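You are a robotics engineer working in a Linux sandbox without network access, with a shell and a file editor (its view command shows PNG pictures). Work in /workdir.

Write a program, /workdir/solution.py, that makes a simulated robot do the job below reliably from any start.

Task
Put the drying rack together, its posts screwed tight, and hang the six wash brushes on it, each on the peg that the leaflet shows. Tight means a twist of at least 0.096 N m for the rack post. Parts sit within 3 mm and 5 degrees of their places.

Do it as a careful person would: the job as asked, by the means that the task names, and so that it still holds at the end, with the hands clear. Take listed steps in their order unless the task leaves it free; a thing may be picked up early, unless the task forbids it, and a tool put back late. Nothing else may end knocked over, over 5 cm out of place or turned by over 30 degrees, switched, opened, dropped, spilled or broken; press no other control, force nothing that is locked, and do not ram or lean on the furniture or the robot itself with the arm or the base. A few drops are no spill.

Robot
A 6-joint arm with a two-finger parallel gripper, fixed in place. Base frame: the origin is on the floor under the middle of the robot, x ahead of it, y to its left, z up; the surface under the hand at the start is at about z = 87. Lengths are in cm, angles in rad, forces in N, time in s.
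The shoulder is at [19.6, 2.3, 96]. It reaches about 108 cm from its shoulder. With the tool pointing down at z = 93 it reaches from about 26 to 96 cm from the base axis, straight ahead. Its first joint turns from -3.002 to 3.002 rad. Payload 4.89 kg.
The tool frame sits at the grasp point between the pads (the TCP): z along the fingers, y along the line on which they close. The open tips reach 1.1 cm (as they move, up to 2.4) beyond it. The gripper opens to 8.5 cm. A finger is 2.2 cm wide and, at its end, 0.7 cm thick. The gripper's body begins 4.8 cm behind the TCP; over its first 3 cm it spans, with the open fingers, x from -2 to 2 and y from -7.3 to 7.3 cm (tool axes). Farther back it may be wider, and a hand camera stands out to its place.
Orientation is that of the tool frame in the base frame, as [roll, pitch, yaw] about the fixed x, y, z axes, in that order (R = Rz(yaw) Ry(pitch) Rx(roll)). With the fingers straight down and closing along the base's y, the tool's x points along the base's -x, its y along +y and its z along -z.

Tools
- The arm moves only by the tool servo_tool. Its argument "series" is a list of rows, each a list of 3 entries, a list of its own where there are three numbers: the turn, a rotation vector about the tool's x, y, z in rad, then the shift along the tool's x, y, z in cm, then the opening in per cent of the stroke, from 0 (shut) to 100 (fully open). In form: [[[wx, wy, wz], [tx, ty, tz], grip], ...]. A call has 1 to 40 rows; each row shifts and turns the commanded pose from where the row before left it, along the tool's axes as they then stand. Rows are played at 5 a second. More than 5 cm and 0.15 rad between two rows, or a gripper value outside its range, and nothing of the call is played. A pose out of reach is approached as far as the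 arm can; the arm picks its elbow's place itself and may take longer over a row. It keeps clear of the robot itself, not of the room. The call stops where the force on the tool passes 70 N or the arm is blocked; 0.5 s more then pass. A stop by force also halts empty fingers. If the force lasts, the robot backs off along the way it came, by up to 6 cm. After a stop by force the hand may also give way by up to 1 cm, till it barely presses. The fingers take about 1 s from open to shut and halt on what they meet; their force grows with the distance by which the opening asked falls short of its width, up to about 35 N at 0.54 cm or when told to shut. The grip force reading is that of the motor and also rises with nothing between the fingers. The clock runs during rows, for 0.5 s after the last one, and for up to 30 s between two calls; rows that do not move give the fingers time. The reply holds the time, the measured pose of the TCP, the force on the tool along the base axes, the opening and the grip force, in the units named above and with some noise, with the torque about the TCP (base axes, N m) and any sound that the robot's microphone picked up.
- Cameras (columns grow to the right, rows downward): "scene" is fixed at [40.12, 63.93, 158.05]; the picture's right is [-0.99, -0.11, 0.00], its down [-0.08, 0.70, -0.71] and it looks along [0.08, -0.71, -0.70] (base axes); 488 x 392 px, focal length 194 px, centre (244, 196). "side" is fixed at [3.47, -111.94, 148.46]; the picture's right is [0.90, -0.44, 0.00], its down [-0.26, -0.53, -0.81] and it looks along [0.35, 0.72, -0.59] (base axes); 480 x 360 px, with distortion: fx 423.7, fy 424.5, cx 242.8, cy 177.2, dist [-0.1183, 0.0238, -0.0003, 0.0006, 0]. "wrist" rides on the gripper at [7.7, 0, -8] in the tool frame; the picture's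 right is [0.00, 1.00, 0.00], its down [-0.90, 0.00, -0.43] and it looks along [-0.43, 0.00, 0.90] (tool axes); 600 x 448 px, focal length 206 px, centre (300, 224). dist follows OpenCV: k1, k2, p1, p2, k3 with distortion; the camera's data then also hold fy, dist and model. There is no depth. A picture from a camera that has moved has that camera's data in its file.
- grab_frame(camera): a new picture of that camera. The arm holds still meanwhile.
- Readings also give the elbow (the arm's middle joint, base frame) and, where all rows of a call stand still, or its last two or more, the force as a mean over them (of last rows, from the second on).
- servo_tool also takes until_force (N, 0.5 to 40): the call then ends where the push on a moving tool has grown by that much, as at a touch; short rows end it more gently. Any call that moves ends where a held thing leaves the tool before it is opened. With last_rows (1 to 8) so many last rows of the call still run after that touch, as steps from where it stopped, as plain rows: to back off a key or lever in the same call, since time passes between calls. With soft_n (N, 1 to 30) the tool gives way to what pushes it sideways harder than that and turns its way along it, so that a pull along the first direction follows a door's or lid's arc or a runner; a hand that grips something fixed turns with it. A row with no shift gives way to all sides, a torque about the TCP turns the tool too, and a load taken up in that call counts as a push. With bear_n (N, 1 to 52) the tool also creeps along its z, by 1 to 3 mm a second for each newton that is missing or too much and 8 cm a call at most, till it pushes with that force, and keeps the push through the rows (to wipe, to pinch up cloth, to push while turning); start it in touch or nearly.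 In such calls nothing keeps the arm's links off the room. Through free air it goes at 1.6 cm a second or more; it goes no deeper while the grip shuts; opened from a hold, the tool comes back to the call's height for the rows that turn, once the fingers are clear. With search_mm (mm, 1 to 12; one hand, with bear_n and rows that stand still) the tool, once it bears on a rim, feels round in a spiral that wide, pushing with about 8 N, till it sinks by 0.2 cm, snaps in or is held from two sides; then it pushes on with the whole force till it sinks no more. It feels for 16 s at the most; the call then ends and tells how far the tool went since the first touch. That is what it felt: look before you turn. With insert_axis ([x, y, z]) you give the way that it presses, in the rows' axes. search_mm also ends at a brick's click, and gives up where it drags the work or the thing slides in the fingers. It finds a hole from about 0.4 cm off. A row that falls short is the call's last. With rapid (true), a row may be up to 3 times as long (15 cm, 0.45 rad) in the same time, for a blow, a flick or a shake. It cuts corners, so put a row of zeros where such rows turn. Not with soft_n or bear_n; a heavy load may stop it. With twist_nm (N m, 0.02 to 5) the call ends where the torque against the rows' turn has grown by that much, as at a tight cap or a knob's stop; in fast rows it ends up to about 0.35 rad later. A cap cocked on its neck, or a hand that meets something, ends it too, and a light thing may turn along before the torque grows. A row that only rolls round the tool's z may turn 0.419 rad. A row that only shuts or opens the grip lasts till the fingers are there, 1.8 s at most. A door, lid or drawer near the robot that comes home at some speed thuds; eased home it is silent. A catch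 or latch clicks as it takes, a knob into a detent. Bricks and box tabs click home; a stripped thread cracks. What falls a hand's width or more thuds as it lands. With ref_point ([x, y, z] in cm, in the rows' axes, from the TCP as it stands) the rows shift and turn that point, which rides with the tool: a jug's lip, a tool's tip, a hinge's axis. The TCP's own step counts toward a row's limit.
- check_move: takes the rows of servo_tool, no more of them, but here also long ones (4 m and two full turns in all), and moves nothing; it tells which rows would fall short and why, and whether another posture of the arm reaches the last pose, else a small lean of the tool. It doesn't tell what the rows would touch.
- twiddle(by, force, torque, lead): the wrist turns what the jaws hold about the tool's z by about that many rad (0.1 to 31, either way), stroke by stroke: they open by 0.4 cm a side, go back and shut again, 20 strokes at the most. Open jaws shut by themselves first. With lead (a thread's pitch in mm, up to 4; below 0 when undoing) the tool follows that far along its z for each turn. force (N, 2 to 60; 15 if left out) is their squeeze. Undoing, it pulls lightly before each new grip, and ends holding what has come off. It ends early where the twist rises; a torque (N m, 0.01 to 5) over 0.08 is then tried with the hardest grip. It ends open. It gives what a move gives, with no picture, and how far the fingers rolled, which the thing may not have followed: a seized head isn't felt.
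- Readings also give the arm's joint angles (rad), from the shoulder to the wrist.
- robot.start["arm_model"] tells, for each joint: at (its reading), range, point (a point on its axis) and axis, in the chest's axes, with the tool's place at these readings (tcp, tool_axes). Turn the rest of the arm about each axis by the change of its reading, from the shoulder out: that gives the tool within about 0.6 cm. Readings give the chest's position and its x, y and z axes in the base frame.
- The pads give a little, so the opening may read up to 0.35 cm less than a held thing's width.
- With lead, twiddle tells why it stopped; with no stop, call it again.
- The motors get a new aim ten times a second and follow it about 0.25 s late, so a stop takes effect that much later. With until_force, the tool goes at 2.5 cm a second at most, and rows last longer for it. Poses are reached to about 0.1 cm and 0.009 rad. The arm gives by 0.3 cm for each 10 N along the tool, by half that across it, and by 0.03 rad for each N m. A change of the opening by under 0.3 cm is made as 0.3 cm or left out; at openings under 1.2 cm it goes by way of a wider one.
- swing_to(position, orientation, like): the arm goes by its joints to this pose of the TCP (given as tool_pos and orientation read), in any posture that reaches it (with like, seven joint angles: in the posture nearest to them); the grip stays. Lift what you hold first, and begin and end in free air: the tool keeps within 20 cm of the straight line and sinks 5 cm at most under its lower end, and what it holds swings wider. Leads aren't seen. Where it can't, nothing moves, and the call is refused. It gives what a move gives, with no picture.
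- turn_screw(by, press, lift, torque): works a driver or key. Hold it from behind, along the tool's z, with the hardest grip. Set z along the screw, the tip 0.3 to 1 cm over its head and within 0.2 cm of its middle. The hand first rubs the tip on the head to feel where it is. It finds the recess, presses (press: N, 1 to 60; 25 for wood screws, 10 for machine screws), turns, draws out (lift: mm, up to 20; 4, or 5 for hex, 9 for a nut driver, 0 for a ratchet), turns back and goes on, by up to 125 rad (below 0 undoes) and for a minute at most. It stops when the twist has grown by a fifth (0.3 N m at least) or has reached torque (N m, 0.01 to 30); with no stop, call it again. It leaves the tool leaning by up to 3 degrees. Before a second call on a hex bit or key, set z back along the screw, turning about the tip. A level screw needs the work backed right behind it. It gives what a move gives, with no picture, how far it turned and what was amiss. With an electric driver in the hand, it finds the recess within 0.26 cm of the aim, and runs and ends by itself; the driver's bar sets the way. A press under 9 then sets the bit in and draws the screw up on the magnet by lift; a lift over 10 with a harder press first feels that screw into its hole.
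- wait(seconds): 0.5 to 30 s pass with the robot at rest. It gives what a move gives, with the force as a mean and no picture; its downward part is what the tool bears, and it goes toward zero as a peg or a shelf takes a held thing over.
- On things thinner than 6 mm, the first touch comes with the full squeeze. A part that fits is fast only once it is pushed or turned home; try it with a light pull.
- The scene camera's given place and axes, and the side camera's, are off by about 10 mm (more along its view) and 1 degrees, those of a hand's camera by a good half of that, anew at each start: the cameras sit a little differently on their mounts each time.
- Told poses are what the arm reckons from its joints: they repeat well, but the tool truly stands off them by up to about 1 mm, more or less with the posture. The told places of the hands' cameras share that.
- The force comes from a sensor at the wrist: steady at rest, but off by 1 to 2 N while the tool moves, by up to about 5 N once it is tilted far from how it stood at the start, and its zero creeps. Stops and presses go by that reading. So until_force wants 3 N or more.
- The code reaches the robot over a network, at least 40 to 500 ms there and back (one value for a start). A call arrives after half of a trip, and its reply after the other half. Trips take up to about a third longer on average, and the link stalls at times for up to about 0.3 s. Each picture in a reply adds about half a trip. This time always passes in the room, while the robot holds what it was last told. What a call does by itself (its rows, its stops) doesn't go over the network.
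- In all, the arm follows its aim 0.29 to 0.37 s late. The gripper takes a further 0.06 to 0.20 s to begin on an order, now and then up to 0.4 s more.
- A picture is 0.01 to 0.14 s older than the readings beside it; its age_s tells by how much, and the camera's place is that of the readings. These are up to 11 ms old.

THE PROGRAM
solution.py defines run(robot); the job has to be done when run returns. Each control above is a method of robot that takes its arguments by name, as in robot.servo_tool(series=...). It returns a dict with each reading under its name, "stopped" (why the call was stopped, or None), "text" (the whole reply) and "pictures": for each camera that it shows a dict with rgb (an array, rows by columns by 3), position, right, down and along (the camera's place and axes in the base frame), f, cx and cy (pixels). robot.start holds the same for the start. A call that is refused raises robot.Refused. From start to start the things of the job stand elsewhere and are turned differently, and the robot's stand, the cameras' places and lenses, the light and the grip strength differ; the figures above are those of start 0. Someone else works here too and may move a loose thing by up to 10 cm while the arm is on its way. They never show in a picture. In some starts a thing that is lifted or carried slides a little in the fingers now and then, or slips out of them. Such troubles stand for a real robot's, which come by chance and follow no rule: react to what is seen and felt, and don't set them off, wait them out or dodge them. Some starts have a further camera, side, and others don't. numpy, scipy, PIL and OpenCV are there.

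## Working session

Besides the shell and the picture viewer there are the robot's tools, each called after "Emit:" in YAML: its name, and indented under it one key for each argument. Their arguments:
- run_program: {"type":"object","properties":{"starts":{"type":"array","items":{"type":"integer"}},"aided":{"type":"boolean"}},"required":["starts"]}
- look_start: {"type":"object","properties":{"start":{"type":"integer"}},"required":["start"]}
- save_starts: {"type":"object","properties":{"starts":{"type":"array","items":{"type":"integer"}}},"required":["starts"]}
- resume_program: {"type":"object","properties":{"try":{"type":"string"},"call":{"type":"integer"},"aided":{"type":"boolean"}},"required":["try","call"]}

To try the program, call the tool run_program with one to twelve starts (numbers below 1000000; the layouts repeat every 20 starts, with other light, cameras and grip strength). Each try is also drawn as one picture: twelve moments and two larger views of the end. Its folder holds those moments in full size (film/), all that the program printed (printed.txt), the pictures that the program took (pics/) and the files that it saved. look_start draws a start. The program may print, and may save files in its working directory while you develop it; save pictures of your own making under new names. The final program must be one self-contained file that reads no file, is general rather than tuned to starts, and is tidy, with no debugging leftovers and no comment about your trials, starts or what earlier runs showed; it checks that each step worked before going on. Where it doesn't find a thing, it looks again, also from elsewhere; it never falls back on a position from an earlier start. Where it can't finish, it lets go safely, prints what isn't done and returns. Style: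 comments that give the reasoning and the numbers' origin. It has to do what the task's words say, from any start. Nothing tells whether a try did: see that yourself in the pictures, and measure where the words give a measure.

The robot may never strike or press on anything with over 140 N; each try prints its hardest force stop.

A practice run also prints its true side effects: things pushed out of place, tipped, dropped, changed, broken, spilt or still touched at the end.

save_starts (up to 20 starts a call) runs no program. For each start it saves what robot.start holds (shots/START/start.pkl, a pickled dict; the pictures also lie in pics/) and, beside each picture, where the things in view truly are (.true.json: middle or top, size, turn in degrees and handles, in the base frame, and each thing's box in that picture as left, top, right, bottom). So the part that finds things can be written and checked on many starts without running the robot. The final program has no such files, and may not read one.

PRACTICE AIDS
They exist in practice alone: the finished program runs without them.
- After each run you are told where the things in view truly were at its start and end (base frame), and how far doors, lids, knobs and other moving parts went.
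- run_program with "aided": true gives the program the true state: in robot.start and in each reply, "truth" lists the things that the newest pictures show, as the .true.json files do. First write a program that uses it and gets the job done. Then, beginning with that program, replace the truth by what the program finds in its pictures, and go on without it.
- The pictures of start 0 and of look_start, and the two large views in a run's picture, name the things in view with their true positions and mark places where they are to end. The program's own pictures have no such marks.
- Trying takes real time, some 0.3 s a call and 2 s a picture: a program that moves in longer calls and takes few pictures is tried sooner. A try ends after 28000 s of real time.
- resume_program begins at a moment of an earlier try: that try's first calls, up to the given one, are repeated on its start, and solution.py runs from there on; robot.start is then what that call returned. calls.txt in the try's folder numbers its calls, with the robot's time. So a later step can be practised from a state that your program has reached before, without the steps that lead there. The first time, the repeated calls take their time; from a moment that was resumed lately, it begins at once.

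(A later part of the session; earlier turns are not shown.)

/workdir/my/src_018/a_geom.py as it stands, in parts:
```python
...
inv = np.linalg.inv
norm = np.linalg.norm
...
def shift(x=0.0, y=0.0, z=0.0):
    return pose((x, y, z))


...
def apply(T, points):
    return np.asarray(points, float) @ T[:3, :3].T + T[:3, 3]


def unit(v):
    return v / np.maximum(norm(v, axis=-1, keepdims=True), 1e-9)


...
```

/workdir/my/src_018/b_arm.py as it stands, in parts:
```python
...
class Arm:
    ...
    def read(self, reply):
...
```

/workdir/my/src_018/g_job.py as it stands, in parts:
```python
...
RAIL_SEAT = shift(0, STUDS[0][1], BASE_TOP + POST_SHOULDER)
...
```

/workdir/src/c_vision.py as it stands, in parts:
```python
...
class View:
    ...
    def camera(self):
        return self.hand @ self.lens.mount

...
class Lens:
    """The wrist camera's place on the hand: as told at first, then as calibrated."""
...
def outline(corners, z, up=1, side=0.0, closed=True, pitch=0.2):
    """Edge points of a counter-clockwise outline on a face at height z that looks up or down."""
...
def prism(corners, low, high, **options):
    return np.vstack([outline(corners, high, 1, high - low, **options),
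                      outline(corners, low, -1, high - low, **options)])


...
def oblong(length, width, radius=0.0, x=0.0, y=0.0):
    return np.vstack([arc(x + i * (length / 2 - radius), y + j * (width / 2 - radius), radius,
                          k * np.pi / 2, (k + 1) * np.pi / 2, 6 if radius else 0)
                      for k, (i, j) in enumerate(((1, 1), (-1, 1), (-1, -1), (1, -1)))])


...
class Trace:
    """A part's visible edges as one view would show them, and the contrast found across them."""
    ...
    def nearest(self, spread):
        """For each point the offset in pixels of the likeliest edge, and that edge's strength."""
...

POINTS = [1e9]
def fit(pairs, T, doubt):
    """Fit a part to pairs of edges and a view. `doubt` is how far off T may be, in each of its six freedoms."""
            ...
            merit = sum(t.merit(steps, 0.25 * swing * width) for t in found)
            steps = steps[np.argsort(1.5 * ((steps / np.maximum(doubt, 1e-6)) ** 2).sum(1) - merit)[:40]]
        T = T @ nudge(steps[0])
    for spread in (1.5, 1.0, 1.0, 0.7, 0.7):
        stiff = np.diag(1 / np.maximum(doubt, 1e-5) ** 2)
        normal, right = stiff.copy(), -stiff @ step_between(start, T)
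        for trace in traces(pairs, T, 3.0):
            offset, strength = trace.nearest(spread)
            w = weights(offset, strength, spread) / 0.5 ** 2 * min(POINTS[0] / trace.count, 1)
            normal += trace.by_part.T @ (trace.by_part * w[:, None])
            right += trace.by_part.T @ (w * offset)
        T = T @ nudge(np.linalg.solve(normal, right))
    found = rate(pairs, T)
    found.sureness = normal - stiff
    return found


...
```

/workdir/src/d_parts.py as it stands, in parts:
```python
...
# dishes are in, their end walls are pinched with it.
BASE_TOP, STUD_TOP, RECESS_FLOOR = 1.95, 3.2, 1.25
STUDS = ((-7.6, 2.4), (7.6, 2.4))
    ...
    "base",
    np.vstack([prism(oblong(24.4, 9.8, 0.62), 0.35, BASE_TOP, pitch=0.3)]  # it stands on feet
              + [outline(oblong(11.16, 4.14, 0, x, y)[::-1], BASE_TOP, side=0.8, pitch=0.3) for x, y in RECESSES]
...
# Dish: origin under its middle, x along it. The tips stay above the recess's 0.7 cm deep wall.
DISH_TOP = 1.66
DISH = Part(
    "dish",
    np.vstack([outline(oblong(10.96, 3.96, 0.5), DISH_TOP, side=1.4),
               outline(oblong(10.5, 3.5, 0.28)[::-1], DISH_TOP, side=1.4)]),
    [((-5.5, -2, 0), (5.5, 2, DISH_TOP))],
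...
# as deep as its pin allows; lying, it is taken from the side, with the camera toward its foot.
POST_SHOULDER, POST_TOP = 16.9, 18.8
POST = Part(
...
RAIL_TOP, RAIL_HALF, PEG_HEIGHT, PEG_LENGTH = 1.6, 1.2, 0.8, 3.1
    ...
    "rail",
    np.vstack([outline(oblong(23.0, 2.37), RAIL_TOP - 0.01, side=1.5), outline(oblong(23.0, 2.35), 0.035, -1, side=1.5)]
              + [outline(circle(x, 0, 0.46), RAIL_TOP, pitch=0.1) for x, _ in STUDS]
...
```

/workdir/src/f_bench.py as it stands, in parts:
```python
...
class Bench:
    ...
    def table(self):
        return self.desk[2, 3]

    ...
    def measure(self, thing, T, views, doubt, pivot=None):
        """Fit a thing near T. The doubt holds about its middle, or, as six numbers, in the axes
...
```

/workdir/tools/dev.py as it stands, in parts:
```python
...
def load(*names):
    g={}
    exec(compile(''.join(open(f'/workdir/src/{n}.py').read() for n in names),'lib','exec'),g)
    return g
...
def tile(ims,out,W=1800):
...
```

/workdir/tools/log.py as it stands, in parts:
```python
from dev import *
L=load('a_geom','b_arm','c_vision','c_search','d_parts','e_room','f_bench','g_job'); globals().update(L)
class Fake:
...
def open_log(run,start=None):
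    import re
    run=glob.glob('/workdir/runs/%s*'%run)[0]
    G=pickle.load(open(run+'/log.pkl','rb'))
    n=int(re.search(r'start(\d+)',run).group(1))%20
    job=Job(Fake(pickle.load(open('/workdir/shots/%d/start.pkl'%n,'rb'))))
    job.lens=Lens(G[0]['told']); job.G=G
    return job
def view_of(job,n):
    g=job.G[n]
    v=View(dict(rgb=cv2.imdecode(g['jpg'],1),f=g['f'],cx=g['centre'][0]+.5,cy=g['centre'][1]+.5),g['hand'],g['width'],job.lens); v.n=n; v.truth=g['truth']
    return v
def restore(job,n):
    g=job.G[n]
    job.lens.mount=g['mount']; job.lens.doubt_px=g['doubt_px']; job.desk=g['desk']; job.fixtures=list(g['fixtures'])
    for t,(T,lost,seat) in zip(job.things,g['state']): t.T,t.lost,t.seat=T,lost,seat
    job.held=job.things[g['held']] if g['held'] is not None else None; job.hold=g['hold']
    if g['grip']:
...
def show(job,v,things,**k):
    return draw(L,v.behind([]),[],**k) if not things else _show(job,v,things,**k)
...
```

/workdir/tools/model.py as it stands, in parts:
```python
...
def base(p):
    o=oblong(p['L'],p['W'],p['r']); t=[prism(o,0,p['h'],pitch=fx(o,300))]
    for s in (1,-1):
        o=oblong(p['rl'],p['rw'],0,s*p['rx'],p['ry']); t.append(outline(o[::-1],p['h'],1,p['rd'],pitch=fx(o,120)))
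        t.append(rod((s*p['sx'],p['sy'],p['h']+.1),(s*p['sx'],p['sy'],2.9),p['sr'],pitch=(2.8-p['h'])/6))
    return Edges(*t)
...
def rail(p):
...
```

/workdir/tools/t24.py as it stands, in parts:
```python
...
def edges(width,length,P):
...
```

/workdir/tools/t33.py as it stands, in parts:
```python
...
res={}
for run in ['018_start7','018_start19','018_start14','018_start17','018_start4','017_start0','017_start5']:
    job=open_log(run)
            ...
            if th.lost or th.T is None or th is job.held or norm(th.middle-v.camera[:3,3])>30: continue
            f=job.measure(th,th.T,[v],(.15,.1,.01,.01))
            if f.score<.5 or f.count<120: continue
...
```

```bash
cd /workdir && grep -H -B3 "left the tool" runs/01[0-8]*/printed.txt | grep "servo" | cut -c1-150; for r in 018_start4 018_start17 018_start16; do echo $r; awk '/== right dish/,/== draw/' runs/$r/printed.txt | grep -v "fit dish" | cut -c1-130 | head -36; done
```

```text
runs/015_start0/printed.txt-    #30 servo t81 3  [36.74, -56.62, 93.88] F [0.2, 0.3, 0.7] w 5.45  
runs/015_start0/printed.txt-    #31 servo t84 9 {'until_force': 6.0} [36.76, -56.66, 90.05] F [-0.1, 0.1, 0.6] w 5.45  
runs/015_start0/printed.txt-    #32 servo t85 2  [36.76, -56.65, 90.06] F [-0.2, 0.0, 0.8] w 4.0  
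runs/015_start0/printed.txt:    #33 servo t87 4  [36.76, -56.67, 92.08] F [0.4, -0.1, -0.3] w 3.6 stopped in row 4: the held thing left the tool; the 
runs/016_start0/printed.txt-    #67 servo t156 9 {'until_force': 6.0} [36.34, -69.49, 90.04] F [0.5, 0.0, 0.1] w 5.39  
runs/016_start0/printed.txt-    #68 servo t157 2  [36.34, -69.49, 90.06] F [0.6, 0.0, 0.1] w 4.0  
runs/016_start0/printed.txt-    #69 servo t159 4  [36.33, -69.5, 92.1] F [0.5, 0.4, -0.2] w 4.0  
runs/016_start0/printed.txt:    #70 servo t160 6  [44.62, -67.62, 92.87] F [-0.7, -0.4, 0.1] w 3.36 stopped in row 6: the held thing left the tool; th
runs/017_start5/printed.txt:    #97 servo t242 7  [41.16, -59.75, 92.98] F [0.1, -0.1, -1.1] w 3.64 stopped in row 7: the held thing left the tool; th
runs/017_start5/printed.txt-    #119 servo t274 12 {'until_force': 4.0} [41.28, -56.8, 92.3] F [-0.6, 0.8, -0.3] w 4.0 stopped in row 10: the force on
runs/017_start5/printed.txt:    #120 servo t280 8 {'bear_n': 10, 'search_mm': 4} [41.31, -56.54, 91.81] F [-0.1, -0.1, -0.3] w 3.6 stopped in row 8: t
runs/018_start16/printed.txt-    #158 servo t624 3  [45.48, -38.95, 94.16] F [-0.2, 0.8, -0.4] w 2.71  
runs/018_start16/printed.txt-    #159 servo t628 10 {'until_force': 6.0} [44.06, -38.86, 90.31] F [-0.4, 0.8, -1.1] w 2.71  
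runs/018_start16/printed.txt-    #160 servo t629 2  [44.06, -38.86, 90.31] F [-0.5, 0.9, -0.9] w 1.36  
runs/018_start16/printed.txt:    #161 servo t631 4  [44.1, -38.89, 92.32] F [-0.6, 0.7, -2.2] w 0.0 stopped in row 4: the held thing left the tool; th
runs/018_start16/printed.txt:    #596 servo t1986 25  [40.22, -51.05, 107.43] F [1.7, -0.9, -0.3] w 0.0 stopped in row 8: the held thing left the tool
runs/018_start4/printed.txt-    #184 servo t571 9 {'until_force': 6.0} [37.42, -37.31, 90.44] F [-0.4, -0.3, -0.4] w 2.76  
runs/018_start4/printed.txt-    #185 servo t573 2  [37.42, -37.31, 90.44] F [-0.6, -0.3, -0.3] w 1.36  
runs/018_start4/printed.txt-    #186 servo t574 4  [37.42, -37.29, 92.39] F [-0.7, -0.2, -0.7] w 1.36  
runs/018_start4/printed.txt:    #187 servo t576 27  [34.93, -40.75, 102.92] F [-1.1, 0.2, 0.2] w 0.0 stopped in row 6: the held thing left the tool; t
runs/018_start4/printed.txt-    #219 servo t640 10 {'until_force': 6.0} [34.78, -21.11, 90.39] F [-0.1, 0.1, 0.3] w 2.71  
runs/018_start4/printed.txt-    #220 servo t642 2  [34.78, -21.11, 90.4] F [-0.2, 0.3, 0.3] w 1.36  
runs/018_start4/printed.txt-    #221 servo t644 4  [34.75, -21.11, 92.48] F [-0.8, 0.7, -0.9] w 1.36  
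runs/018_start4/printed.txt:    #222 servo t646 18  [37.19, -35.08, 96.54] F [-1.1, 0.6, 0.7] w 0.0 stopped in row 7: the held thing left the tool; th
018_start4
== right dish #50 cpu 31
    #51 servo t120 6  [36.59, -64.76, 95.2] F [0.3, 0.2, -0.4] w 5.4  
    #52 view 16
right dish: the dish is not where it was
    #53 servo t124 13  [37.31, -64.23, 112.07] F [0.4, -0.3, 0.6] w 5.4  
    #54 view 17
    #55 servo t128 15  [36.9, -65.36, 112.11] F [0.1, 0.2, 0.1] w 5.4  
    #56 view 18
      spot dish cpu 1.1 [[ 35.8 -59.2  87.3] s0.73 l0.89 n428] [[ 35.8 -59.2  87.3] s0.73 l0.89 n377] [[ 58.8 -76.2  89.2] s0.31 l
    #57 servo t133 15  [37.69, -59.13, 101.98] F [0.8, -0.9, 1.1] w 5.4  
    #58 view 19
    #59 servo t137 15  [35.68, -60.94, 101.97] F [-0.1, -0.1, 0.9] w 5.4  
    #60 view 20
      fit post v[17, 18] s0.80 l0.81 n66 step [-0.113 -0.12  -0.    -0.    -0.     0.   ] mid [ 48.391 -30.016  97.68 ]
      fit post v[17, 18] s0.82 l0.00 n2 step [ 0.111 -0.063 -0.    -0.    -0.     0.   ] mid [ 50.324 -23.798  97.68 ]
      fit holder v[17, 18] s0.63 l0.77 n85 step [ 0.211 -0.026 -0.     0.     0.    -0.   ] mid [ 49.344 -26.656  88.23 ]
      fit rail v[17, 18] s0.69 l0.83 n1119 step [-0.002  0.013 -0.    -0.    -0.     0.   ] mid [ 26.797 -61.981  87.88 ]
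      fit red brush v[17, 18] s0.71 l0.81 n189 step [ 0.045  0.022 -0.     0.     0.     0.001] mid [ 33.28  -29.705  88.63 ]
      fit yellow brush v[17, 18] s0.00 l0.00 n0 step [-0.  0.  0.  0. -0. -0.] mid [ 31.406 -17.551  88.63 ]
      fit green brush v[17, 18] s0.73 l0.81 n175 step [ 0.03   0.002  0.    -0.    -0.    -0.004] mid [ 35.    -37.712  88.63 ]
      fit blue brush v[17, 18] s0.00 l0.00 n0 step [-0. -0.  0.  0.  0. -0.] mid [ 32.464 -21.505  88.63 ]
      fit white brush v[17, 18] s0.71 l0.92 n173 step [ 0.012  0.022 -0.    -0.     0.    -0.002] mid [ 34.741 -33.591  88.63 ]
      fit black brush v[17, 18] s0.00 l0.00 n0 step [ 0. -0.  0.  0.  0.  0.] mid [ 33.534 -25.54   88.63 ]
    #61 servo t140 4  [35.78, -59.11, 95.18] F [0.2, 0.1, 0.8] w 5.4  
    #62 view 21
    #63 servo t141 3  [35.83, -59.2, 94.16] F [0.3, 0.7, 0.3] w 5.4  
    #64 servo t144 9 {'until_force': 6.0} [35.8, -59.13, 90.18] F [-0.2, 0.1, 1.2] w 5.4  
    #65 servo t145 2  [35.8, -59.13, 90.2] F [-0.1, 0.1, 1.3] w 4.0  
    #66 servo t147 4  [35.79, -59.16, 92.24] F [0.0, -0.3, -0.4] w 4.0  
    #67 servo t149 7  [46.2, -64.35, 93.0] F [0.1, -0.2, -0.2] w 4.0  
    #68 view 22
      fit base v[22] s0.78 l0.53 n117 step [-0.303  0.016  0.    -0.     0.    -0.   ] mid [ 47.372 -58.143  88.68 ]
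      fit base v[22] s0.73 l0.52 n130 step [ 0.171  0.016 -0.    -0.    -0.    -0.   ] mid [ 47.412 -58.616  88.68 ]
    #69 servo t151 2  [46.27, -64.05, 93.01] F [-0.4, -0.6, 0.1] w 4.0  
    #70 view 23
      fit base v[23] s0.76 l0.52 n136 step [0.049 0.015 0.    0.    0.    0.002] mid [ 47.391 -58.191  88.68 ]
018_start17
== right dish #45 cpu 32
    #46 servo t114 7  [14.59, -63.73, 95.24] F [-0.5, 0.4, -0.1] w 5.41  
    #47 view 16
    #48 servo t115 3  [14.3, -63.89, 94.19] F [0.0, 0.5, 0.8] w 5.41  
    #49 servo t118 9 {'until_force': 6.0} [14.31, -63.87, 90.17] F [-0.4, 0.3, 1.0] w 5.41  
    #50 servo t120 2  [14.31, -63.87, 90.18] F [-0.2, 0.4, 1.0] w 3.99  
    #51 servo t121 4  [14.32, -63.92, 92.21] F [-0.2, 0.6, -0.7] w 3.99  
    #52 servo t124 7  [21.26, -69.79, 93.03] F [-0.5, 1.2, 0.3] w 3.99  
    #53 view 17
      fit base v[17] s0.86 l0.73 n107 step [-0.001  0.034 -0.    -0.     0.     0.001] mid [ 27.063 -67.84   88.701]
      fit base v[17] s0.86 l0.73 n107 step [-0.001  0.034 -0.    -0.     0.     0.001] mid [ 27.063 -67.84   88.701]
    #54 servo t125 2  [21.17, -69.88, 92.83] F [-0.3, 0.5, 0.5] w 3.99  
    #55 view 18
      fit base v[18] s0.92 l0.74 n104 step [ 0.014 -0.005 -0.    -0.    -0.    -0.   ] mid [ 27.049 -67.843  88.701]
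      fit base v[18] s0.92 l0.74 n104 step [ 0.014 -0.005 -0.    -0.    -0.    -0.   ] mid [ 27.049 -67.843  88.701]
    #56 servo t127 2  [21.17, -69.88, 92.83] F [-0.2, 0.4, 0.6] w 3.99  
      offset [ 0.013 -0.051  1.613]
      offset [ 0.013 -0.051  1.613]
      offset [ 0.013 -0.051  1.613]
    #57 servo t130 12 {'until_force': 9.0} [21.22, -69.92, 91.81] F [-0.1, 0.5, 0.9] w 3.99 stopped in row 9: the force on the too
      offset [0.009 0.014 0.592]
    #58 servo t133 14  [21.29, -69.91, 91.77] F [2.7, 2.5, 4.0] w 3.99  
    #59 servo t135 6 {'until_force': 9.0} [21.27, -69.89, 91.78] F [2.2, 1.7, 1.1] w 3.99 stopped in row 4: the force on the tool 
      offset [-0.112  0.024  0.566]
    #60 servo t138 14  [21.07, -70.0, 91.75] F [0.4, -0.5, 4.7] w 3.99  
    #61 servo t140 6 {'until_force': 9.0} [21.04, -69.98, 91.74] F [-0.2, 0.8, 1.1] w 3.99 stopped in row 4: the force on the tool
      offset [ 0.171 -0.039  0.523]
    #62 servo t141 4  [21.26, -69.92, 92.76] F [-1.0, 0.4, -0.5] w 3.99  
right dish: the dish stopped 0.5 cm over its seat
    #63 servo t142 2  [21.24, -69.89, 92.86] F [-0.8, 0.7, -0.7] w 3.99  
    #64 view 19
      fit base v[19] s0.87 l0.75 n104 step [ 0.057 -0.027 -0.    -0.    -0.     0.001] mid [ 26.987 -67.854  88.701]
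      fit base v[19] s0.53 l0.75 n104 step [ 0.375 -0.027 -0.    -0.    -0.     0.001] mid [ 26.729 -68.039  88.701]
    #65 servo t144 2  [21.11, -69.89, 92.77] F [-0.2, 0.4, -0.5] w 3.99  
    #66 view 20
      fit base v[20] s0.83 l0.72 n106 step [ 0.035 -0.005 -0.    -0.    -0.    -0.   ] mid [ 26.956 -67.871  88.701]
018_start16
== right dish #59 cpu 38
    #60 servo t183 27  [46.78, -68.25, 95.03] F [-0.7, -0.3, -0.6] w 5.4  
    #61 view 18
    #62 servo t185 3  [46.83, -68.65, 94.07] F [-0.7, 0.3, -0.7] w 5.4  
    #63 servo t188 9 {'until_force': 6.0} [47.03, -69.99, 90.38] F [-0.7, 0.1, -1.1] w 5.4  
    #64 servo t191 2  [47.03, -70.0, 90.32] F [-0.8, 0.1, -0.7] w 4.0  
    #65 servo t192 4  [47.02, -69.98, 92.36] F [-1.0, -0.2, -2.1] w 4.0  
    #66 servo t195 7  [54.17, -70.67, 93.16] F [-1.0, 0.2, -1.3] w 4.0  
    #67 view 19
      fit base v[19] s0.76 l0.68 n116 step [-0.107  0.018  0.     0.     0.     0.   ] mid [ 55.815 -67.894  88.57 ]
      fit base v[19] s0.75 l0.69 n116 step [-0.084  0.018  0.     0.     0.     0.   ] mid [ 55.816 -67.917  88.57 ]
    #68 servo t197 2  [54.16, -70.57, 93.16] F [-1.1, 0.3, -1.5] w 4.0  
      offset [ 0.017 -0.026  1.642]
      offset [ 0.017 -0.026  1.642]
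      offset [ 0.017 -0.026  1.642]
    #69 servo t201 12 {'until_force': 9.0} [54.18, -70.6, 91.58] F [-2.0, 0.4, -0.3] w 4.0 stopped in row 12: the force on the too
      offset [ 0.07  -0.014  0.084]
    #70 servo t202 2  [54.18, -70.6, 91.58] F [-1.5, 0.0, -1.0] w 5.4  
    #71 servo t205 6  [54.14, -68.86, 96.24] F [-1.0, -0.3, -1.9] w 5.4  
    #72 view 20
      fit base v[20] s0.85 l0.87 n171 step [-0.063 -0.006 -0.    -0.     0.    -0.   ] mid [ 55.806 -67.831  88.57 ]
      fit base v[20] s0.85 l0.87 n171 step [-0.063 -0.006 -0.    -0.     0.    -0.   ] mid [ 55.806 -67.831  88.57 ]
right dish: the dish is not seen in its place
    #73 servo t209 13  [51.03, -69.49, 111.25] F [-0.2, 0.2, -1.7] w 5.4  
    #74 view 21
    #75 servo t214 15  [51.83, -69.1, 111.33] F [-1.0, -0.1, -1.0] w 5.4  
    #76 view 22
      spot dish cpu 1.0 [[ 54.2 -73.8  88.6] s0.59 l0.90 n497] [[ 54.1 -67.9  88.5] s0.31 l0.90 n355] [[ 73.8 -89.5  88.7] s0.27 l
    #77 servo t220 15  [55.01, -73.8, 103.07] F [-0.3, 0.1, -0.6] w 5.4  
    #78 view 23
    #79 servo t224 15  [54.19, -74.55, 103.13] F [-1.4, -0.1, -2.1] w 5.4  
    #80 view 24
      fit post v[21, 22] s0.72 l0.48 n50 step [-0.119 -0.124 -0.    -0.    -0.     0.   ] mid [ 56.067 -41.758  97.57 ]
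      fit post v[21, 22] s0.65 l0.79 n135 step [-0.305 -0.433  0.     0.     0.     0.   ] mid [ 55.247 -48.468  97.57 ]
      fit holder v[21, 22] s0.74 l0.84 n84 step [ 0.067 -0.011 -0.     0.     0.     0.015] mid [ 55.849 -44.746  88.12 ]
      fit rail v[21, 22] s0.62 l0.84 n804 step [ 0.021 -0.021 -0.    -0.    -0.     0.003] mid [ 37.623 -69.097  87.77 ]
```

```bash
cd /workdir/tools && cat > t37.py <<'E'
from log import *
ims=[]
for a in sys.argv[1:]:
    run,n=a.split(':'); n=int(n); job=open_log(run); v=restore(job,n)
    st=job.G[n+1]['state']
    things=[(job.base,st[0][0])]+([(job.held,v.hand@inv(job.G[n+1]['hold']))] if job.held else [])
    ims.append(show(job,v,things,k=3,label=a,gamma=.7,crop=False)[300:1250,200:1600]); ims[-1]=cv2.resize(ims[-1],None,fx=.64,fy=.64,interpolation=cv2.INTER_AREA)
tile(ims,'/workdir/my/s.png')
E
python3 t37.py 018_start4:22 018_start17:17 018_start16:19 018_start16:20
```

```text
(no output)
```

View /workdir/my/s.png

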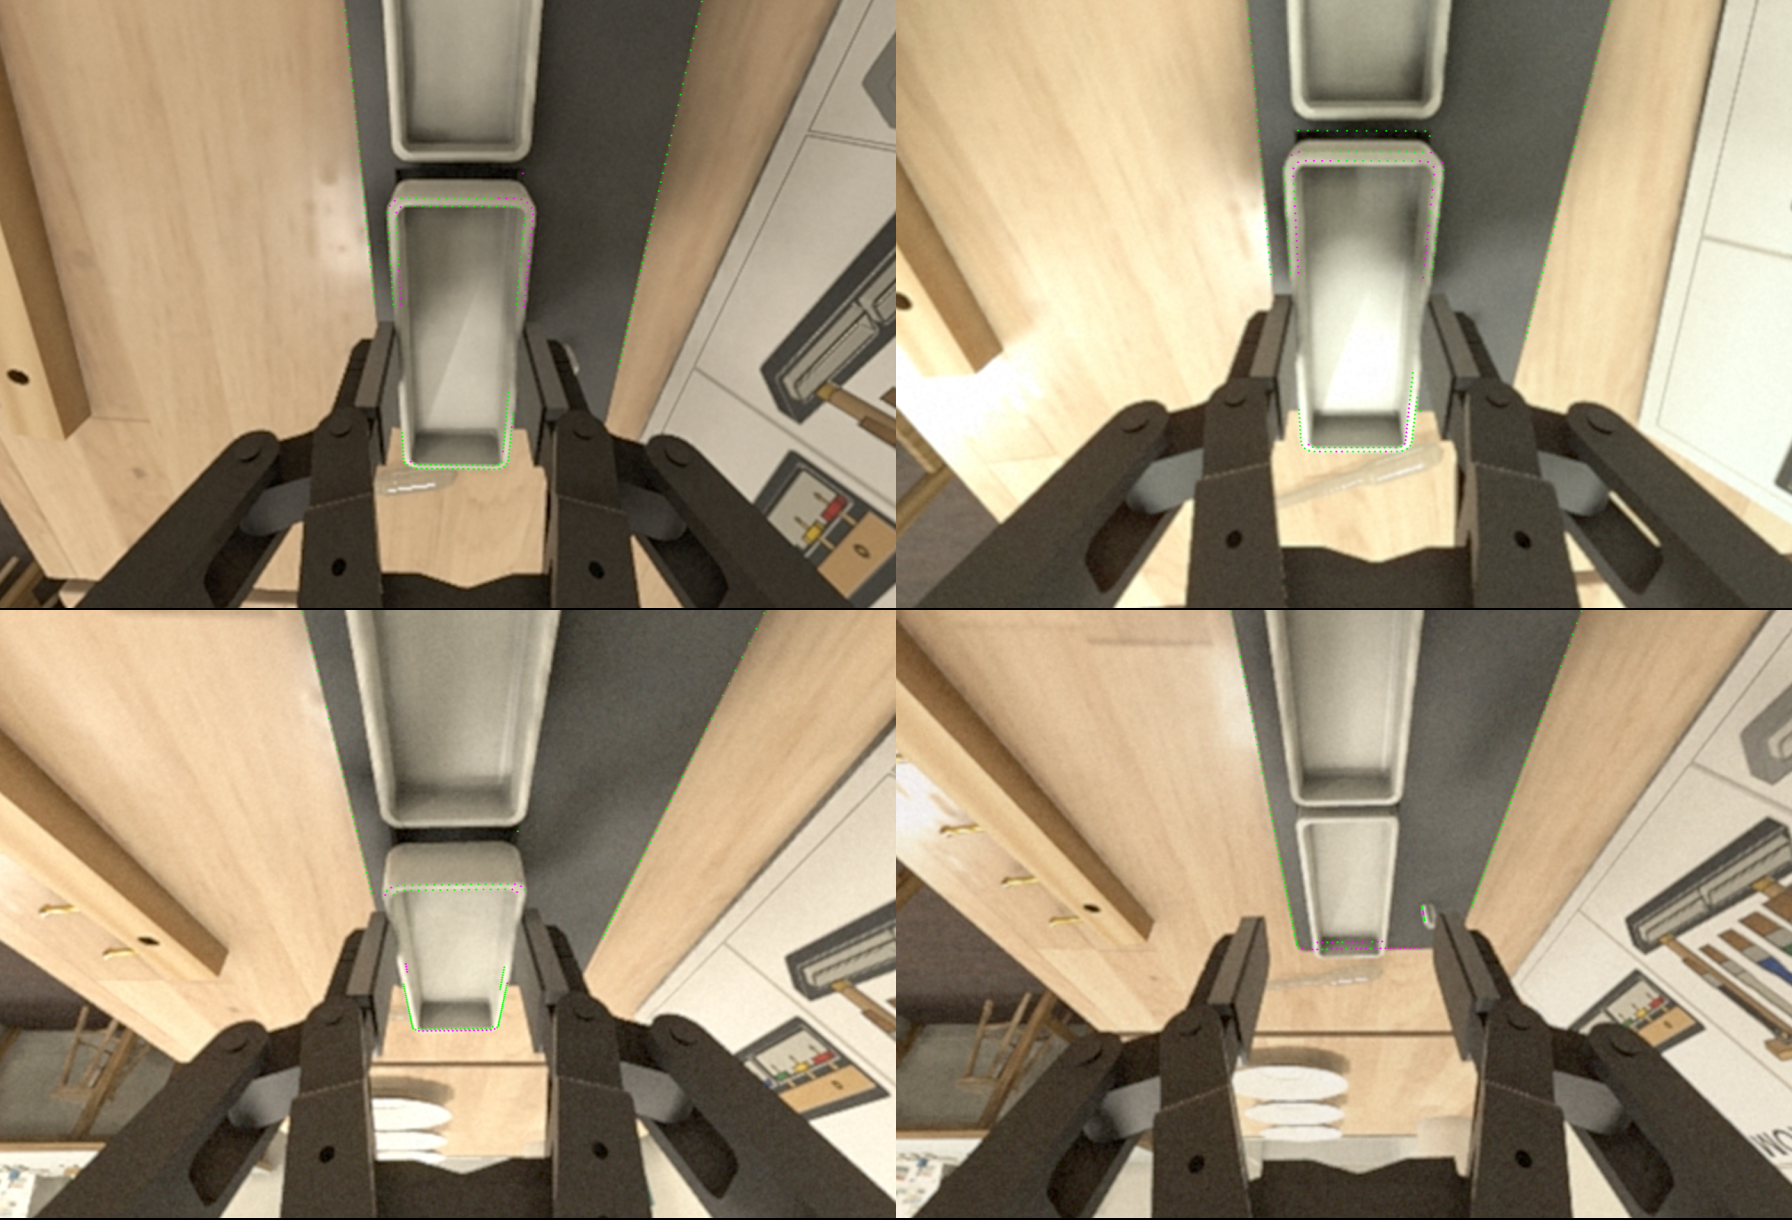

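```bash
cd /workdir && awk '/== left dish/,/== draw/' runs/018_start17/printed.txt | cut -c1-140 | awk 'NR>8' | grep -v "^    #4[5-9]\|^    #5[01] " | uniq; grep -H "offset" runs/018*/printed.txt | awk -F'[][]' '{split($2,a," "); if (a[3]<0.8 && a[3]>-0.5 && a[2]>-1 ) print $0}' | cut -c6-70 | head -0
```

```text
    #37 servo t99 4  [27.34, -51.88, 92.26] F [0.3, 0.5, -0.3] w 3.99  
    #38 servo t101 6  [30.9, -63.01, 93.12] F [-0.5, 0.3, -0.6] w 3.99  
    #39 view 14
      fit dish v[14] s0.57 l0.55 n181 step [ 0.045 -0.042  0.111 -0.002 -0.006 -0.001] mid [ 30.885 -63.02   90.911]
      fit dish v[14] s0.60 l0.55 n183 step [ 0.104 -0.046  0.194 -0.005 -0.018 -0.   ] mid [ 30.926 -62.992  90.995]
      fit dish v[14] s0.62 l0.53 n182 step [ 0.39  -0.045  0.285  0.001  0.01   0.002] mid [ 31.178 -62.816  91.087]
      fit dish v[14] s0.60 l0.55 n183 step [ 0.103 -0.049  0.198 -0.006 -0.017  0.   ] mid [ 30.926 -62.994  90.998]
      fit base v[14] s0.66 l0.83 n160 step [ 0.007  0.014 -0.    -0.    -0.    -0.002] mid [ 27.059 -67.812  88.701]
      fit base v[14] s0.66 l0.83 n160 step [ 0.012  0.014 -0.    -0.    -0.    -0.002] mid [ 27.055 -67.814  88.701]
    #40 servo t103 2  [30.89, -63.0, 93.03] F [-0.9, -0.2, 0.4] w 3.99  
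      offset [-0.064  0.022  1.641]
    #41 servo t104 2  [30.8, -63.01, 92.99] F [-0.5, -0.1, -0.2] w 3.99  
      offset [ 0.015 -0.022  1.601]
    #42 servo t107 12 {'until_force': 9.0} [30.82, -63.02, 91.55] F [0.4, 0.3, 1.3] w 3.99 stopped in row 11: the force on the tool changed 
      offset [-0.008 -0.009  0.161]
    #43 servo t109 2  [30.82, -63.02, 91.55] F [0.2, 0.3, 0.5] w 5.41  
    #44 servo t111 7  [30.82, -63.0, 96.48] F [-0.2, 0.6, 0.0] w 5.41  
      fit base v[15] s0.73 l0.91 n263 step [ 0.013 -0.008  0.    -0.    -0.    -0.001] mid [ 27.043 -67.812  88.701]
      fit base v[15] s0.69 l0.91 n263 step [ 0.027 -0.008  0.    -0.    -0.    -0.001] mid [ 27.031 -67.821  88.701]
      fit dish v[15] s0.53 l0.73 n215 step [-0.253  0.016  0.     0.    -0.     0.017] mid [ 30.997 -62.929  89.181]
== right dish #45 cpu 32
      fit dish v[16] s0.60 l0.69 n203 step [-0.304  0.094  0.     0.     0.     0.016] mid [ 14.339 -63.909  87.931]
    #52 servo t124 7  [21.26, -69.79, 93.03] F [-0.5, 1.2, 0.3] w 3.99  
    #53 view 17
      fit dish v[17] s0.56 l0.59 n180 step [ 0.039  0.022  0.089  0.    -0.007 -0.006] mid [ 21.293 -69.793  90.87 ]
      fit dish v[17] s0.66 l0.57 n180 step [ 0.201  0.043  0.208  0.003 -0.01  -0.002] mid [ 21.412 -69.685  90.988]
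      fit dish v[17] s0.63 l0.56 n182 step [ 0.192 -0.029 -0.078  0.009  0.063 -0.021] mid [ 21.498 -69.718  90.701]
      fit dish v[17] s0.66 l0.57 n186 step [-0.016 -0.028 -0.141  0.007  0.04  -0.02 ] mid [ 21.312 -69.848  90.638]
      fit base v[17] s0.86 l0.73 n107 step [-0.001  0.034 -0.    -0.     0.     0.001] mid [ 27.063 -67.84   88.701]
    #54 servo t125 2  [21.17, -69.88, 92.83] F [-0.3, 0.5, 0.5] w 3.99  
    #55 view 18
      fit dish v[18] s0.65 l0.55 n181 step [ 0.001  0.003  0.008 -0.     0.001 -0.001] mid [ 21.304 -69.791  90.794]
      fit dish v[18] s0.65 l0.55 n181 step [ 0.001 -0.     0.013 -0.001  0.002  0.   ] mid [ 21.306 -69.793  90.799]
      fit dish v[18] s0.65 l0.55 n181 step [ 0.    -0.     0.013 -0.001  0.002  0.   ] mid [ 21.306 -69.793  90.8  ]
      fit dish v[18] s0.65 l0.55 n181 step [ 0.004  0.002  0.009  0.     0.    -0.   ] mid [ 21.307 -69.79   90.795]
      fit base v[18] s0.92 l0.74 n104 step [ 0.014 -0.005 -0.    -0.    -0.    -0.   ] mid [ 27.049 -67.843  88.701]
    #56 servo t127 2  [21.17, -69.88, 92.83] F [-0.2, 0.4, 0.6] w 3.99  
      offset [ 0.013 -0.051  1.613]
    #57 servo t130 12 {'until_force': 9.0} [21.22, -69.92, 91.81] F [-0.1, 0.5, 0.9] w 3.99 stopped in row 9: the force on the tool changed 
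      offset [0.009 0.014 0.592]
    #58 servo t133 14  [21.29, -69.91, 91.77] F [2.7, 2.5, 4.0] w 3.99  
    #59 servo t135 6 {'until_force': 9.0} [21.27, -69.89, 91.78] F [2.2, 1.7, 1.1] w 3.99 stopped in row 4: the force on the tool changed by
      offset [-0.112  0.024  0.566]
    #60 servo t138 14  [21.07, -70.0, 91.75] F [0.4, -0.5, 4.7] w 3.99  
    #61 servo t140 6 {'until_force': 9.0} [21.04, -69.98, 91.74] F [-0.2, 0.8, 1.1] w 3.99 stopped in row 4: the force on the tool changed b
      offset [ 0.171 -0.039  0.523]
    #62 servo t141 4  [21.26, -69.92, 92.76] F [-1.0, 0.4, -0.5] w 3.99  
right dish: the dish stopped 0.5 cm over its seat
    #63 servo t142 2  [21.24, -69.89, 92.86] F [-0.8, 0.7, -0.7] w 3.99  
    #64 view 19
      fit dish v[19] s0.49 l0.57 n181 step [-0.094 -0.014 -0.002  0.     0.021  0.004] mid [ 21.323 -69.858  90.822]
      fit dish v[19] s0.60 l0.54 n179 step [-0.143  0.002  0.063 -0.005  0.044 -0.002] mid [ 21.287 -69.859  90.887]
      fit dish v[19] s0.59 l0.53 n184 step [ 0.305  0.025  0.19   0.004  0.091 -0.007] mid [ 21.675 -69.564  91.01 ]
      fit dish v[19] s0.64 l0.53 n182 step [ 0.109  0.002  0.13   0.001  0.069 -0.001] mid [ 21.512 -69.704  90.951]
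      fit base v[19] s0.87 l0.75 n104 step [ 0.057 -0.027 -0.    -0.    -0.     0.001] mid [ 26.987 -67.854  88.701]
      fit base v[19] s0.53 l0.75 n104 step [ 0.375 -0.027 -0.    -0.    -0.     0.001] mid [ 26.729 -68.039  88.701]
    #65 servo t144 2  [21.11, -69.89, 92.77] F [-0.2, 0.4, -0.5] w 3.99  
    #66 view 20
      fit dish v[20] s0.64 l0.57 n181 step [ 0.005 -0.01   0.002  0.    -0.001  0.003] mid [ 21.235 -69.808  90.803]
      fit dish v[20] s0.64 l0.57 n180 step [ 0.007 -0.01   0.005  0.002 -0.001  0.003] mid [ 21.236 -69.809  90.806]
      fit dish v[20] s0.65 l0.57 n181 step [ 0.007 -0.01   0.005  0.002 -0.001  0.003] mid [ 21.237 -69.808  90.806]
      fit base v[20] s0.83 l0.72 n106 step [ 0.035 -0.005 -0.    -0.    -0.    -0.   ] mid [ 26.956 -67.871  88.701]
    #67 servo t146 2  [21.12, -69.9, 92.79] F [-0.1, 0.6, -0.4] w 3.99  
      offset [-0.016 -0.032  1.642]
    #68 servo t148 12 {'until_force': 9.0} [21.17, -69.89, 91.67] F [-0.2, 0.7, 0.5] w 3.99 stopped in row 10: the force on the tool changed
      offset [-0.06  -0.006  0.522]
    #69 servo t152 14  [21.19, -69.96, 91.57] F [2.2, 3.0, 3.4] w 3.99  
    #70 servo t154 6 {'until_force': 9.0} [21.14, -69.96, 91.34] F [2.5, 1.3, 1.4] w 3.99 stopped in row 4: the force on the tool changed by
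      offset [-0.042  0.028  0.195]
    #71 servo t155 2  [21.03, -69.96, 91.37] F [-0.2, 0.7, 0.1] w 5.41  
    #72 servo t157 6  [20.83, -70.08, 96.32] F [-0.4, 1.1, -0.7] w 5.41  
    #73 view 21
      fit base v[21] s0.53 l0.83 n171 step [ 0.236 -0.007 -0.    -0.    -0.     0.   ] mid [ 26.76  -68.003  88.701]
      fit base v[21] s0.53 l0.83 n171 step [ 0.238 -0.007 -0.    -0.    -0.     0.   ] mid [ 26.758 -68.004  88.701]
      fit dish v[21] s0.56 l0.63 n215 step [-0.175 -0.062  0.    -0.    -0.    -0.006] mid [ 21.159 -69.841  89.181]
== draw the base near #73 cpu 33
== left dish #242 cpu 45
== right dish #242 cpu 45
== draw the base near #242 cpu 45
```

```bash
cd /workdir/tools && python3 - <<'E'
import json,glob
d={}
for f in glob.glob('/workdir/shots/*/pics/*.true.json')+glob.glob('/workdir/shots/*/*.true.json'):
    j=json.load(open(f)); j=j if isinstance(j,list) else j.get('things',j)
    for t in j:
        if 'size' in t: d.setdefault(t['name'],set()).add((tuple(t['size']),t['centre'][2] if 'centre' in t else None))
for k,v in d.items():
    if any(w in k for w in ('rack','dish','rail','brush','holder')): print(k,sorted(v)[:4])
E
cat > t38.py <<'E'
from log import *
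for run in ['018_start7','018_start19','018_start14','018_start17','018_start4','018_start16']:
    job=open_log(run); res={}
    for n in range(10,min(len(job.G),58)):
        v=restore(job,n)
        for th in job.things:
            if th.lost or th.T is None or th is job.held or norm(th.middle-v.camera[:3,3])>24: continue
            if th is job.base and job.rail.seat is not None: continue
            if th.seat is not None and th in job.brushes: continue
            T=th.T if th.seat is None else job.base.T@th.seat
            if th is job.rail and th.seat is not None: T=job.base.T@RAIL_SEAT
            f=job.measure(th,T,[v],(.2,.2,.004,.01))
            if f.score<.55 or f.count<150: continue
            res.setdefault(th.part.name.split()[-1]+('' if th.seat is None else '+'),[]).append((apply(f.T,th.part.middle)-apply(T,th.part.middle))[2])
    print(run,'table %.2f'%job.table,' '.join('%s %.2f±%.2f(%d)'%(k,np.median(r),np.std(r),len(r)) for k,r in sorted(res.items())))
E
python3 t38.py; grep -h "until_force': 4.0" ../runs/018*/printed.txt | head -8 | cut -c1-110
```

```text
drying rack base [((24.4, 9.8, 3.2), 88.6)]
drip dish [((11.0, 4.0, 1.7), 87.8)]
peg rail [((23.0, 5.5, 1.6), 87.8)]
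red wash brush [((3.4, 0.7, 15.1), 88.5)]
yellow wash brush [((3.0, 0.7, 14.7), 88.5)]
green wash brush [((2.6, 0.7, 14.3), 88.5)]
blue wash brush [((2.2, 0.7, 13.9), 88.5)]
white wash brush [((1.8, 0.7, 13.5), 88.5)]
black wash brush [((1.8, 0.7, 13.1), 88.5)]
rack post [((2.0, 2.0, 18.8), 97.6)]
brush rest [((24.4, 9.5, 1.2), 87.6)]
post holder [((12.0, 5.6, 2.3), 88.1)]
018_start7 table 86.99 base 0.00±0.04(5) brush -0.02±0.05(14) dish 0.05±0.03(2) dish+ 0.15±0.07(7) post 0.21±0.12(3) rail 0.12±0.07(4) rail+ -0.05±0.02(19)
018_start19 table 87.10 base -0.00±0.09(5) brush -0.09±0.04(19) dish 0.04±0.01(3) dish+ 0.19±0.01(2) post -0.03±0.09(3) post+ -0.11±0.10(2) rail 0.03±0.02(2) rail+ -0.08±0.02(20)
018_start14 table 87.09 base 0.00±0.04(6) brush -0.07±0.05(16) dish -0.00±0.00(2) dish+ 0.03±0.04(30) holder -0.19±0.00(1) post 0.14±0.10(3) post+ 0.00±0.02(12) rail 0.10±0.06(6) rail+ -0.10±0.03(17)
018_start17 table 87.10 base -0.00±0.02(4) brush -0.02±0.10(14) dish+ 0.12±0.12(7) post -0.23±0.24(3) post+ 0.00±0.10(5) rail 0.14±0.06(4) rail+ -0.07±0.01(12)
018_start4 table 87.08 base 0.04±0.03(6) brush -0.06±0.07(19) dish 0.05±0.01(2) dish+ 0.21±0.07(8) post -0.10±0.02(3) post+ -0.07±0.07(3) rail 0.07±0.04(8) rail+ -0.07±0.02(9)
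018_start16 table 86.97 base 0.02±0.03(12) brush 0.05±0.06(24) dish 0.04±0.04(6) dish+ 0.17±0.07(10) holder -0.10±0.02(2) post 0.09±0.08(3) post+ -0.10±0.10(2) rail 0.15±0.04(7) rail+ -0.17±0.07(8)
    #23 servo t56 17 {'until_force': 4.0} [49.91, -65.01, 91.44] F [0.2, -0.4, 0.6] w 1.44 stopped in row 14: 
    #23 servo t61 17 {'until_force': 4.0} [56.33, -70.01, 91.32] F [0.3, 0.0, 0.5] w 1.44 stopped in row 13: t
    #307 servo t1059 15 {'until_force': 4.0} [43.93, -80.02, 89.68] F [-0.1, 0.8, 0.3] w 1.36 stopped in row 1
    #394 servo t1358 33 {'until_force': 4.0} [43.25, -69.76, 98.1] F [1.6, -1.1, 0.8] w 1.36 stopped in row 12
    #503 servo t1687 36 {'until_force': 4.0} [41.95, -65.85, 100.56] F [1.0, -0.4, 0.3] w 1.32 stopped in row 
    #525 servo t1756 15 {'until_force': 4.0} [45.3, -80.49, 89.54] F [0.3, -0.5, -0.7] w 1.4 stopped in row 11
    #706 servo t2335 15 {'until_force': 4.0} [44.53, -80.34, 89.54] F [-0.4, 0.5, 0.2] w 1.36 stopped in row 1
    #23 servo t55 17 {'until_force': 4.0} [28.45, -69.76, 91.45] F [-0.2, 0.6, 1.2] w 1.45 stopped in row 13: 
```

```bash
cd /workdir && cat > tools/ed.py <<'E'
def sub(f,a,b,n=1):
    f='/workdir/src/'+f+'.py'; s=open(f).read(); assert s.count(a)>=1,(f,a); assert n==0 or s.count(a)==n,(f,a,s.count(a)); open(f,'w').write(s.replace(a,b))
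E
cd tools && python3 - <<'E'
from ed import sub
sub('d_parts','BASE_TOP, STUD_TOP, RECESS_FLOOR = 1.95, 3.2, 1.25','BASE_TOP, STUD_TOP, RECESS_FLOOR = 2.0, 3.2, 1.3')
sub('d_parts','0.62), 0.35, BASE_TOP','0.62), 0.4, BASE_TOP')
sub('d_parts','POST_SHOULDER, POST_TOP = 16.9, 18.8','POST_SHOULDER, POST_TOP = 16.8, 18.8')
sub('d_parts','outline(oblong(23.0, 2.37), RAIL_TOP - 0.01, side=1.5)','outline(oblong(23.0, 2.4), RAIL_TOP - 0.01, side=1.5)')
sub('d_parts','DISH_TOP = 1.66','DISH_TOP = 1.7')
sub('d_parts','oblong(10.96, 3.96, 0.5)','oblong(11.0, 4.0, 0.5)')
sub('d_parts','oblong(10.5, 3.5, 0.28)','oblong(10.54, 3.54, 0.28)')
sub('c_vision','POINTS = [1e9]\n','')
sub('c_vision',' * min(POINTS[0] / trace.count, 1)','')
s=open('log.py').read()
s=s.replace("    job.lens=Lens(G[0]['told']); job.G=G\n","""    job.lens=Lens(G[0]['told']); job.G=G
    if int(run.split('/')[-1][:3])<=18:
        D=shift(z=-.05)
        for g in G:
            g['desk']=D@g['desk']; st=[]
            for k,(T,lost,seat) in enumerate(g['state']):
                if T is not None and seat is None and k!=g['held']: T=D@T
                if seat is not None: seat=shift(z=-.05 if k>=6 else .05)@seat
                st.append((T,lost,seat))
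            g['state']=st
""")
open('log.py','w').write(s)
s=open('t33.py').read()
s=s.replace("f=job.measure(th,th.T,[v],(.15,.1,.01,.01))","T=th.T if th.seat is None else job.base.T@(RAIL_SEAT if th is job.rail else th.seat)\n            if th is job.rail and th.seat is not None: continue\n            f=job.measure(th,T,[v],(.3,0,0,.02))").replace(",'017_start0','017_start5'",",'018_start16'")
open('t33.py','w').write(s)
E
python3 t33.py; python3 t38.py
```

```text
dish in_long far       n 10064 hit 0.77 out,up [ 0.017 -0.004] px 0.19 -> 0.19
dish in_long near      n  9086 hit 0.54 out,up [ 0.015 -0.025] px 0.57 -> 0.36
dish in_short far      n  2995 hit 0.67 out,up [0.022 0.02 ] px 0.41 -> 0.26
dish in_short near     n  3934 hit 0.61 out,up [ 0.013 -0.022] px 0.52 -> 0.42
dish out_long far      n 10879 hit 0.86 out,up [0.006 0.005] px 0.15 -> 0.15
dish out_long near     n  7390 hit 0.67 out,up [0.028 0.012] px 0.33 -> 0.27
dish out_short far     n  4623 hit 0.85 out,up [0.001 0.009] px 0.17 -> 0.15
dish out_short near    n  2688 hit 0.87 out,up [ 0.009 -0.006] px 0.17 -> 0.13
post low               n  1630 hit 0.76 out,up [0.013 0.   ] px 0.30 -> 0.28
post mid               n 26188 hit 0.86 out,up [-0.001 -0.   ] px 0.12 -> 0.11
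post pin               n   655 hit 0.85 out,up [-0.002  0.   ] px 0.16 -> 0.16
post shoulder far      n   514 hit 0.51 out,up [ 0.031 -0.054] px 0.57 -> 0.46
post shoulder near     n   528 hit 0.43 out,up [0.001 0.005] px 0.64 -> 0.62
post top far           n  1161 hit 0.59 out,up [ 0.023 -0.017] px 0.37 -> 0.31
post top near          n  1163 hit 0.51 out,up [0.036 0.021] px 0.47 -> 0.40
rail bot_back near     n  4225 hit 0.81 out,up [ 0.024 -0.004] px 0.29 -> 0.13
rail bot_end near      n    62 hit 0.72 out,up [-0.003 -0.025] px 0.21 -> 0.16
rail hole far          n  1184 hit 0.88 out,up [-0.008 -0.001] px 0.19 -> 0.18
rail hole near         n  1099 hit 0.71 out,up [-0.019  0.017] px 0.43 -> 0.30
rail knob              n  1313 hit 0.63 out,up [ 0.007 -0.001] px 0.46 -> 0.45
rail peg               n  5288 hit 0.53 out,up [-0.009  0.012] px 0.44 -> 0.42
rail ring near         n   758 hit 0.18 out,up [-0.088  0.008] px 1.33 -> 0.60
rail top_back far      n   867 hit 0.90 out,up [ 0.007 -0.086] px 0.10 -> 0.09
rail top_back near     n  3965 hit 0.95 out,up [0.002 0.01 ] px 0.07 -> 0.06
rail top_end far       n   671 hit 0.54 out,up [0.01  0.001] px 0.31 -> 0.29
rail top_end near      n   110 hit 0.84 out,up [ 0.001 -0.01 ] px 0.20 -> 0.21
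rail top_front far     n  4560 hit 0.72 out,up [0.002 0.009] px 0.18 -> 0.17
rail top_front near    n   162 hit 0.70 out,up [-0.012  0.006] px 0.33 -> 0.25
018_start7 table 86.94 base 0.00±0.03(5) brush 0.03±0.05(13) dish -0.04±0.03(2) dish+ 0.07±0.06(7) post 0.24±0.12(3) post+ -0.02±0.00(1) rail 0.14±0.06(4) rail+ 0.05±0.03(20)
018_start19 table 87.05 base -0.00±0.09(5) brush -0.04±0.04(19) dish -0.07±0.03(3) dish+ 0.04±0.00(2) post 0.08±0.10(3) post+ -0.06±0.05(2) rail 0.05±0.02(2) rail+ 0.02±0.02(20)
018_start14 table 87.04 base 0.00±0.07(6) brush -0.02±0.05(16) dish -0.07±0.00(2) dish+ -0.07±0.04(30) holder -0.14±0.00(1) post 0.20±0.12(3) post+ 0.00±0.03(12) rail 0.08±0.07(6) rail+ 0.01±0.05(17)
018_start17 table 87.05 base -0.00±0.02(4) brush 0.03±0.10(14) dish -0.01±0.00(1) dish+ 0.04±0.09(8) post -0.17±0.25(3) post+ -0.00±0.07(5) rail 0.20±0.03(4) rail+ 0.03±0.01(12)
018_start4 table 87.03 base 0.04±0.03(6) brush -0.01±0.06(19) dish -0.04±0.02(2) dish+ 0.07±0.07(8) post -0.02±0.06(3) post+ -0.06±0.03(3) rail 0.10±0.05(8) rail+ 0.03±0.02(9)
018_start16 table 86.92 base 0.02±0.03(12) brush 0.10±0.06(24) dish -0.05±0.07(6) dish+ 0.08±0.10(11) holder -0.06±0.02(2) post 0.16±0.10(3) post+ -0.06±0.06(2) rail 0.18±0.04(7) rail+ -0.07±0.07(8)
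```

```bash
cd /workdir/tools && python3 - <<'E'
from ed import sub
sub('d_parts','oblong(10.54, 3.54, 0.28)','oblong(10.5, 3.5, 0.28)')
sub('d_parts','np.vstack([outline(oblong(11.0, 4.0, 0.5), DISH_TOP, side=1.4),','np.vstack([outline(oblong(11.0, 4.0, 0.5), DISH_TOP, side=1.4), outline(oblong(10.9, 3.9, 0.5), 0.05, -1, side=1.4),')
sub('d_parts','np.vstack([outline(oblong(23.0, 2.4), RAIL_TOP - 0.01, side=1.5), outline(oblong(23.0, 2.35), 0.035, -1, side=1.5)]','np.vstack([prism(oblong(23.0, 2 * RAIL_HALF), 0.02, RAIL_TOP)]')
E
cat > t39.py <<'E'
from log import *
res={};ims=[]
for run in ['018_start7','018_start19','018_start14','018_start17','018_start4','018_start16']:
    job=open_log(run); k=0
    for n in range(10,30):
        v=restore(job,n)
        for th in job.dishes:
            if th.lost or th.T is None or th.seat is not None or norm(th.middle-v.camera[:3,3])>22: continue
            T=th.T
            f=job.measure(th,T,[v],(.3,.1,.02,.02) if th is job.held else (.3,0,0,.02))
            if f.count<120: continue
            if k<2: ims.append(show(job,v,[(th,f.T)],k=4,label='%s %d %.2f'%(run[4:],n,f.score),gamma=1.5)); k+=1
            t=Trace(th.part.edges,f.T,v,3); o,s=t.nearest(1.5)
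            tab=th.part.edges.table[t.seen]; out=unit(np.cross(tab[:,3:6],Z)); a=(t.by_part[:,:3]*out).sum(1)
            for key,m in dict(short=(tab[:,2]<1)&(np.abs(tab[:,4])>.95),long=(tab[:,2]<1)&(np.abs(tab[:,3])>.95)).items():
                res.setdefault(key+str(th is job.held),[]).append(np.c_[o,a,t.by_part[:,2],s][m])
for k,r in sorted(res.items()):
    r=np.vstack(r); n=len(r)
    if n<20: continue
    hit=(r[:,3]*np.exp(-.5*(r[:,0]/.6)**2)).mean(); r=r[r[:,3]>.3]; A=r[:,1:3]; w=np.ones(len(r))
    for _ in range(8):
        x=np.linalg.solve((A.T*w)@A+20*np.eye(2),(A.T*w)@r[:,0]); w=1/(1+((r[:,0]-A@x)/.4)**2)
    print('%-22s n%6d hit %.2f'%(k,n,hit),'out,up',x,'px %.2f -> %.2f'%(np.sqrt(np.median(r[:,0]**2)),np.sqrt(np.median((r[:,0]-A@x)**2))))
tile(ims[:10],'/workdir/my/s.png',2200)
E
python3 t39.py
```

```text
longFalse              n   191 hit 0.54 out,up [0.064 0.153] px 0.35 -> 0.32
shortFalse             n   220 hit 0.42 out,up [0.074 0.129] px 0.78 -> 0.33
shortTrue              n   288 hit 0.87 out,up [0.007 0.006] px 0.16 -> 0.17
```

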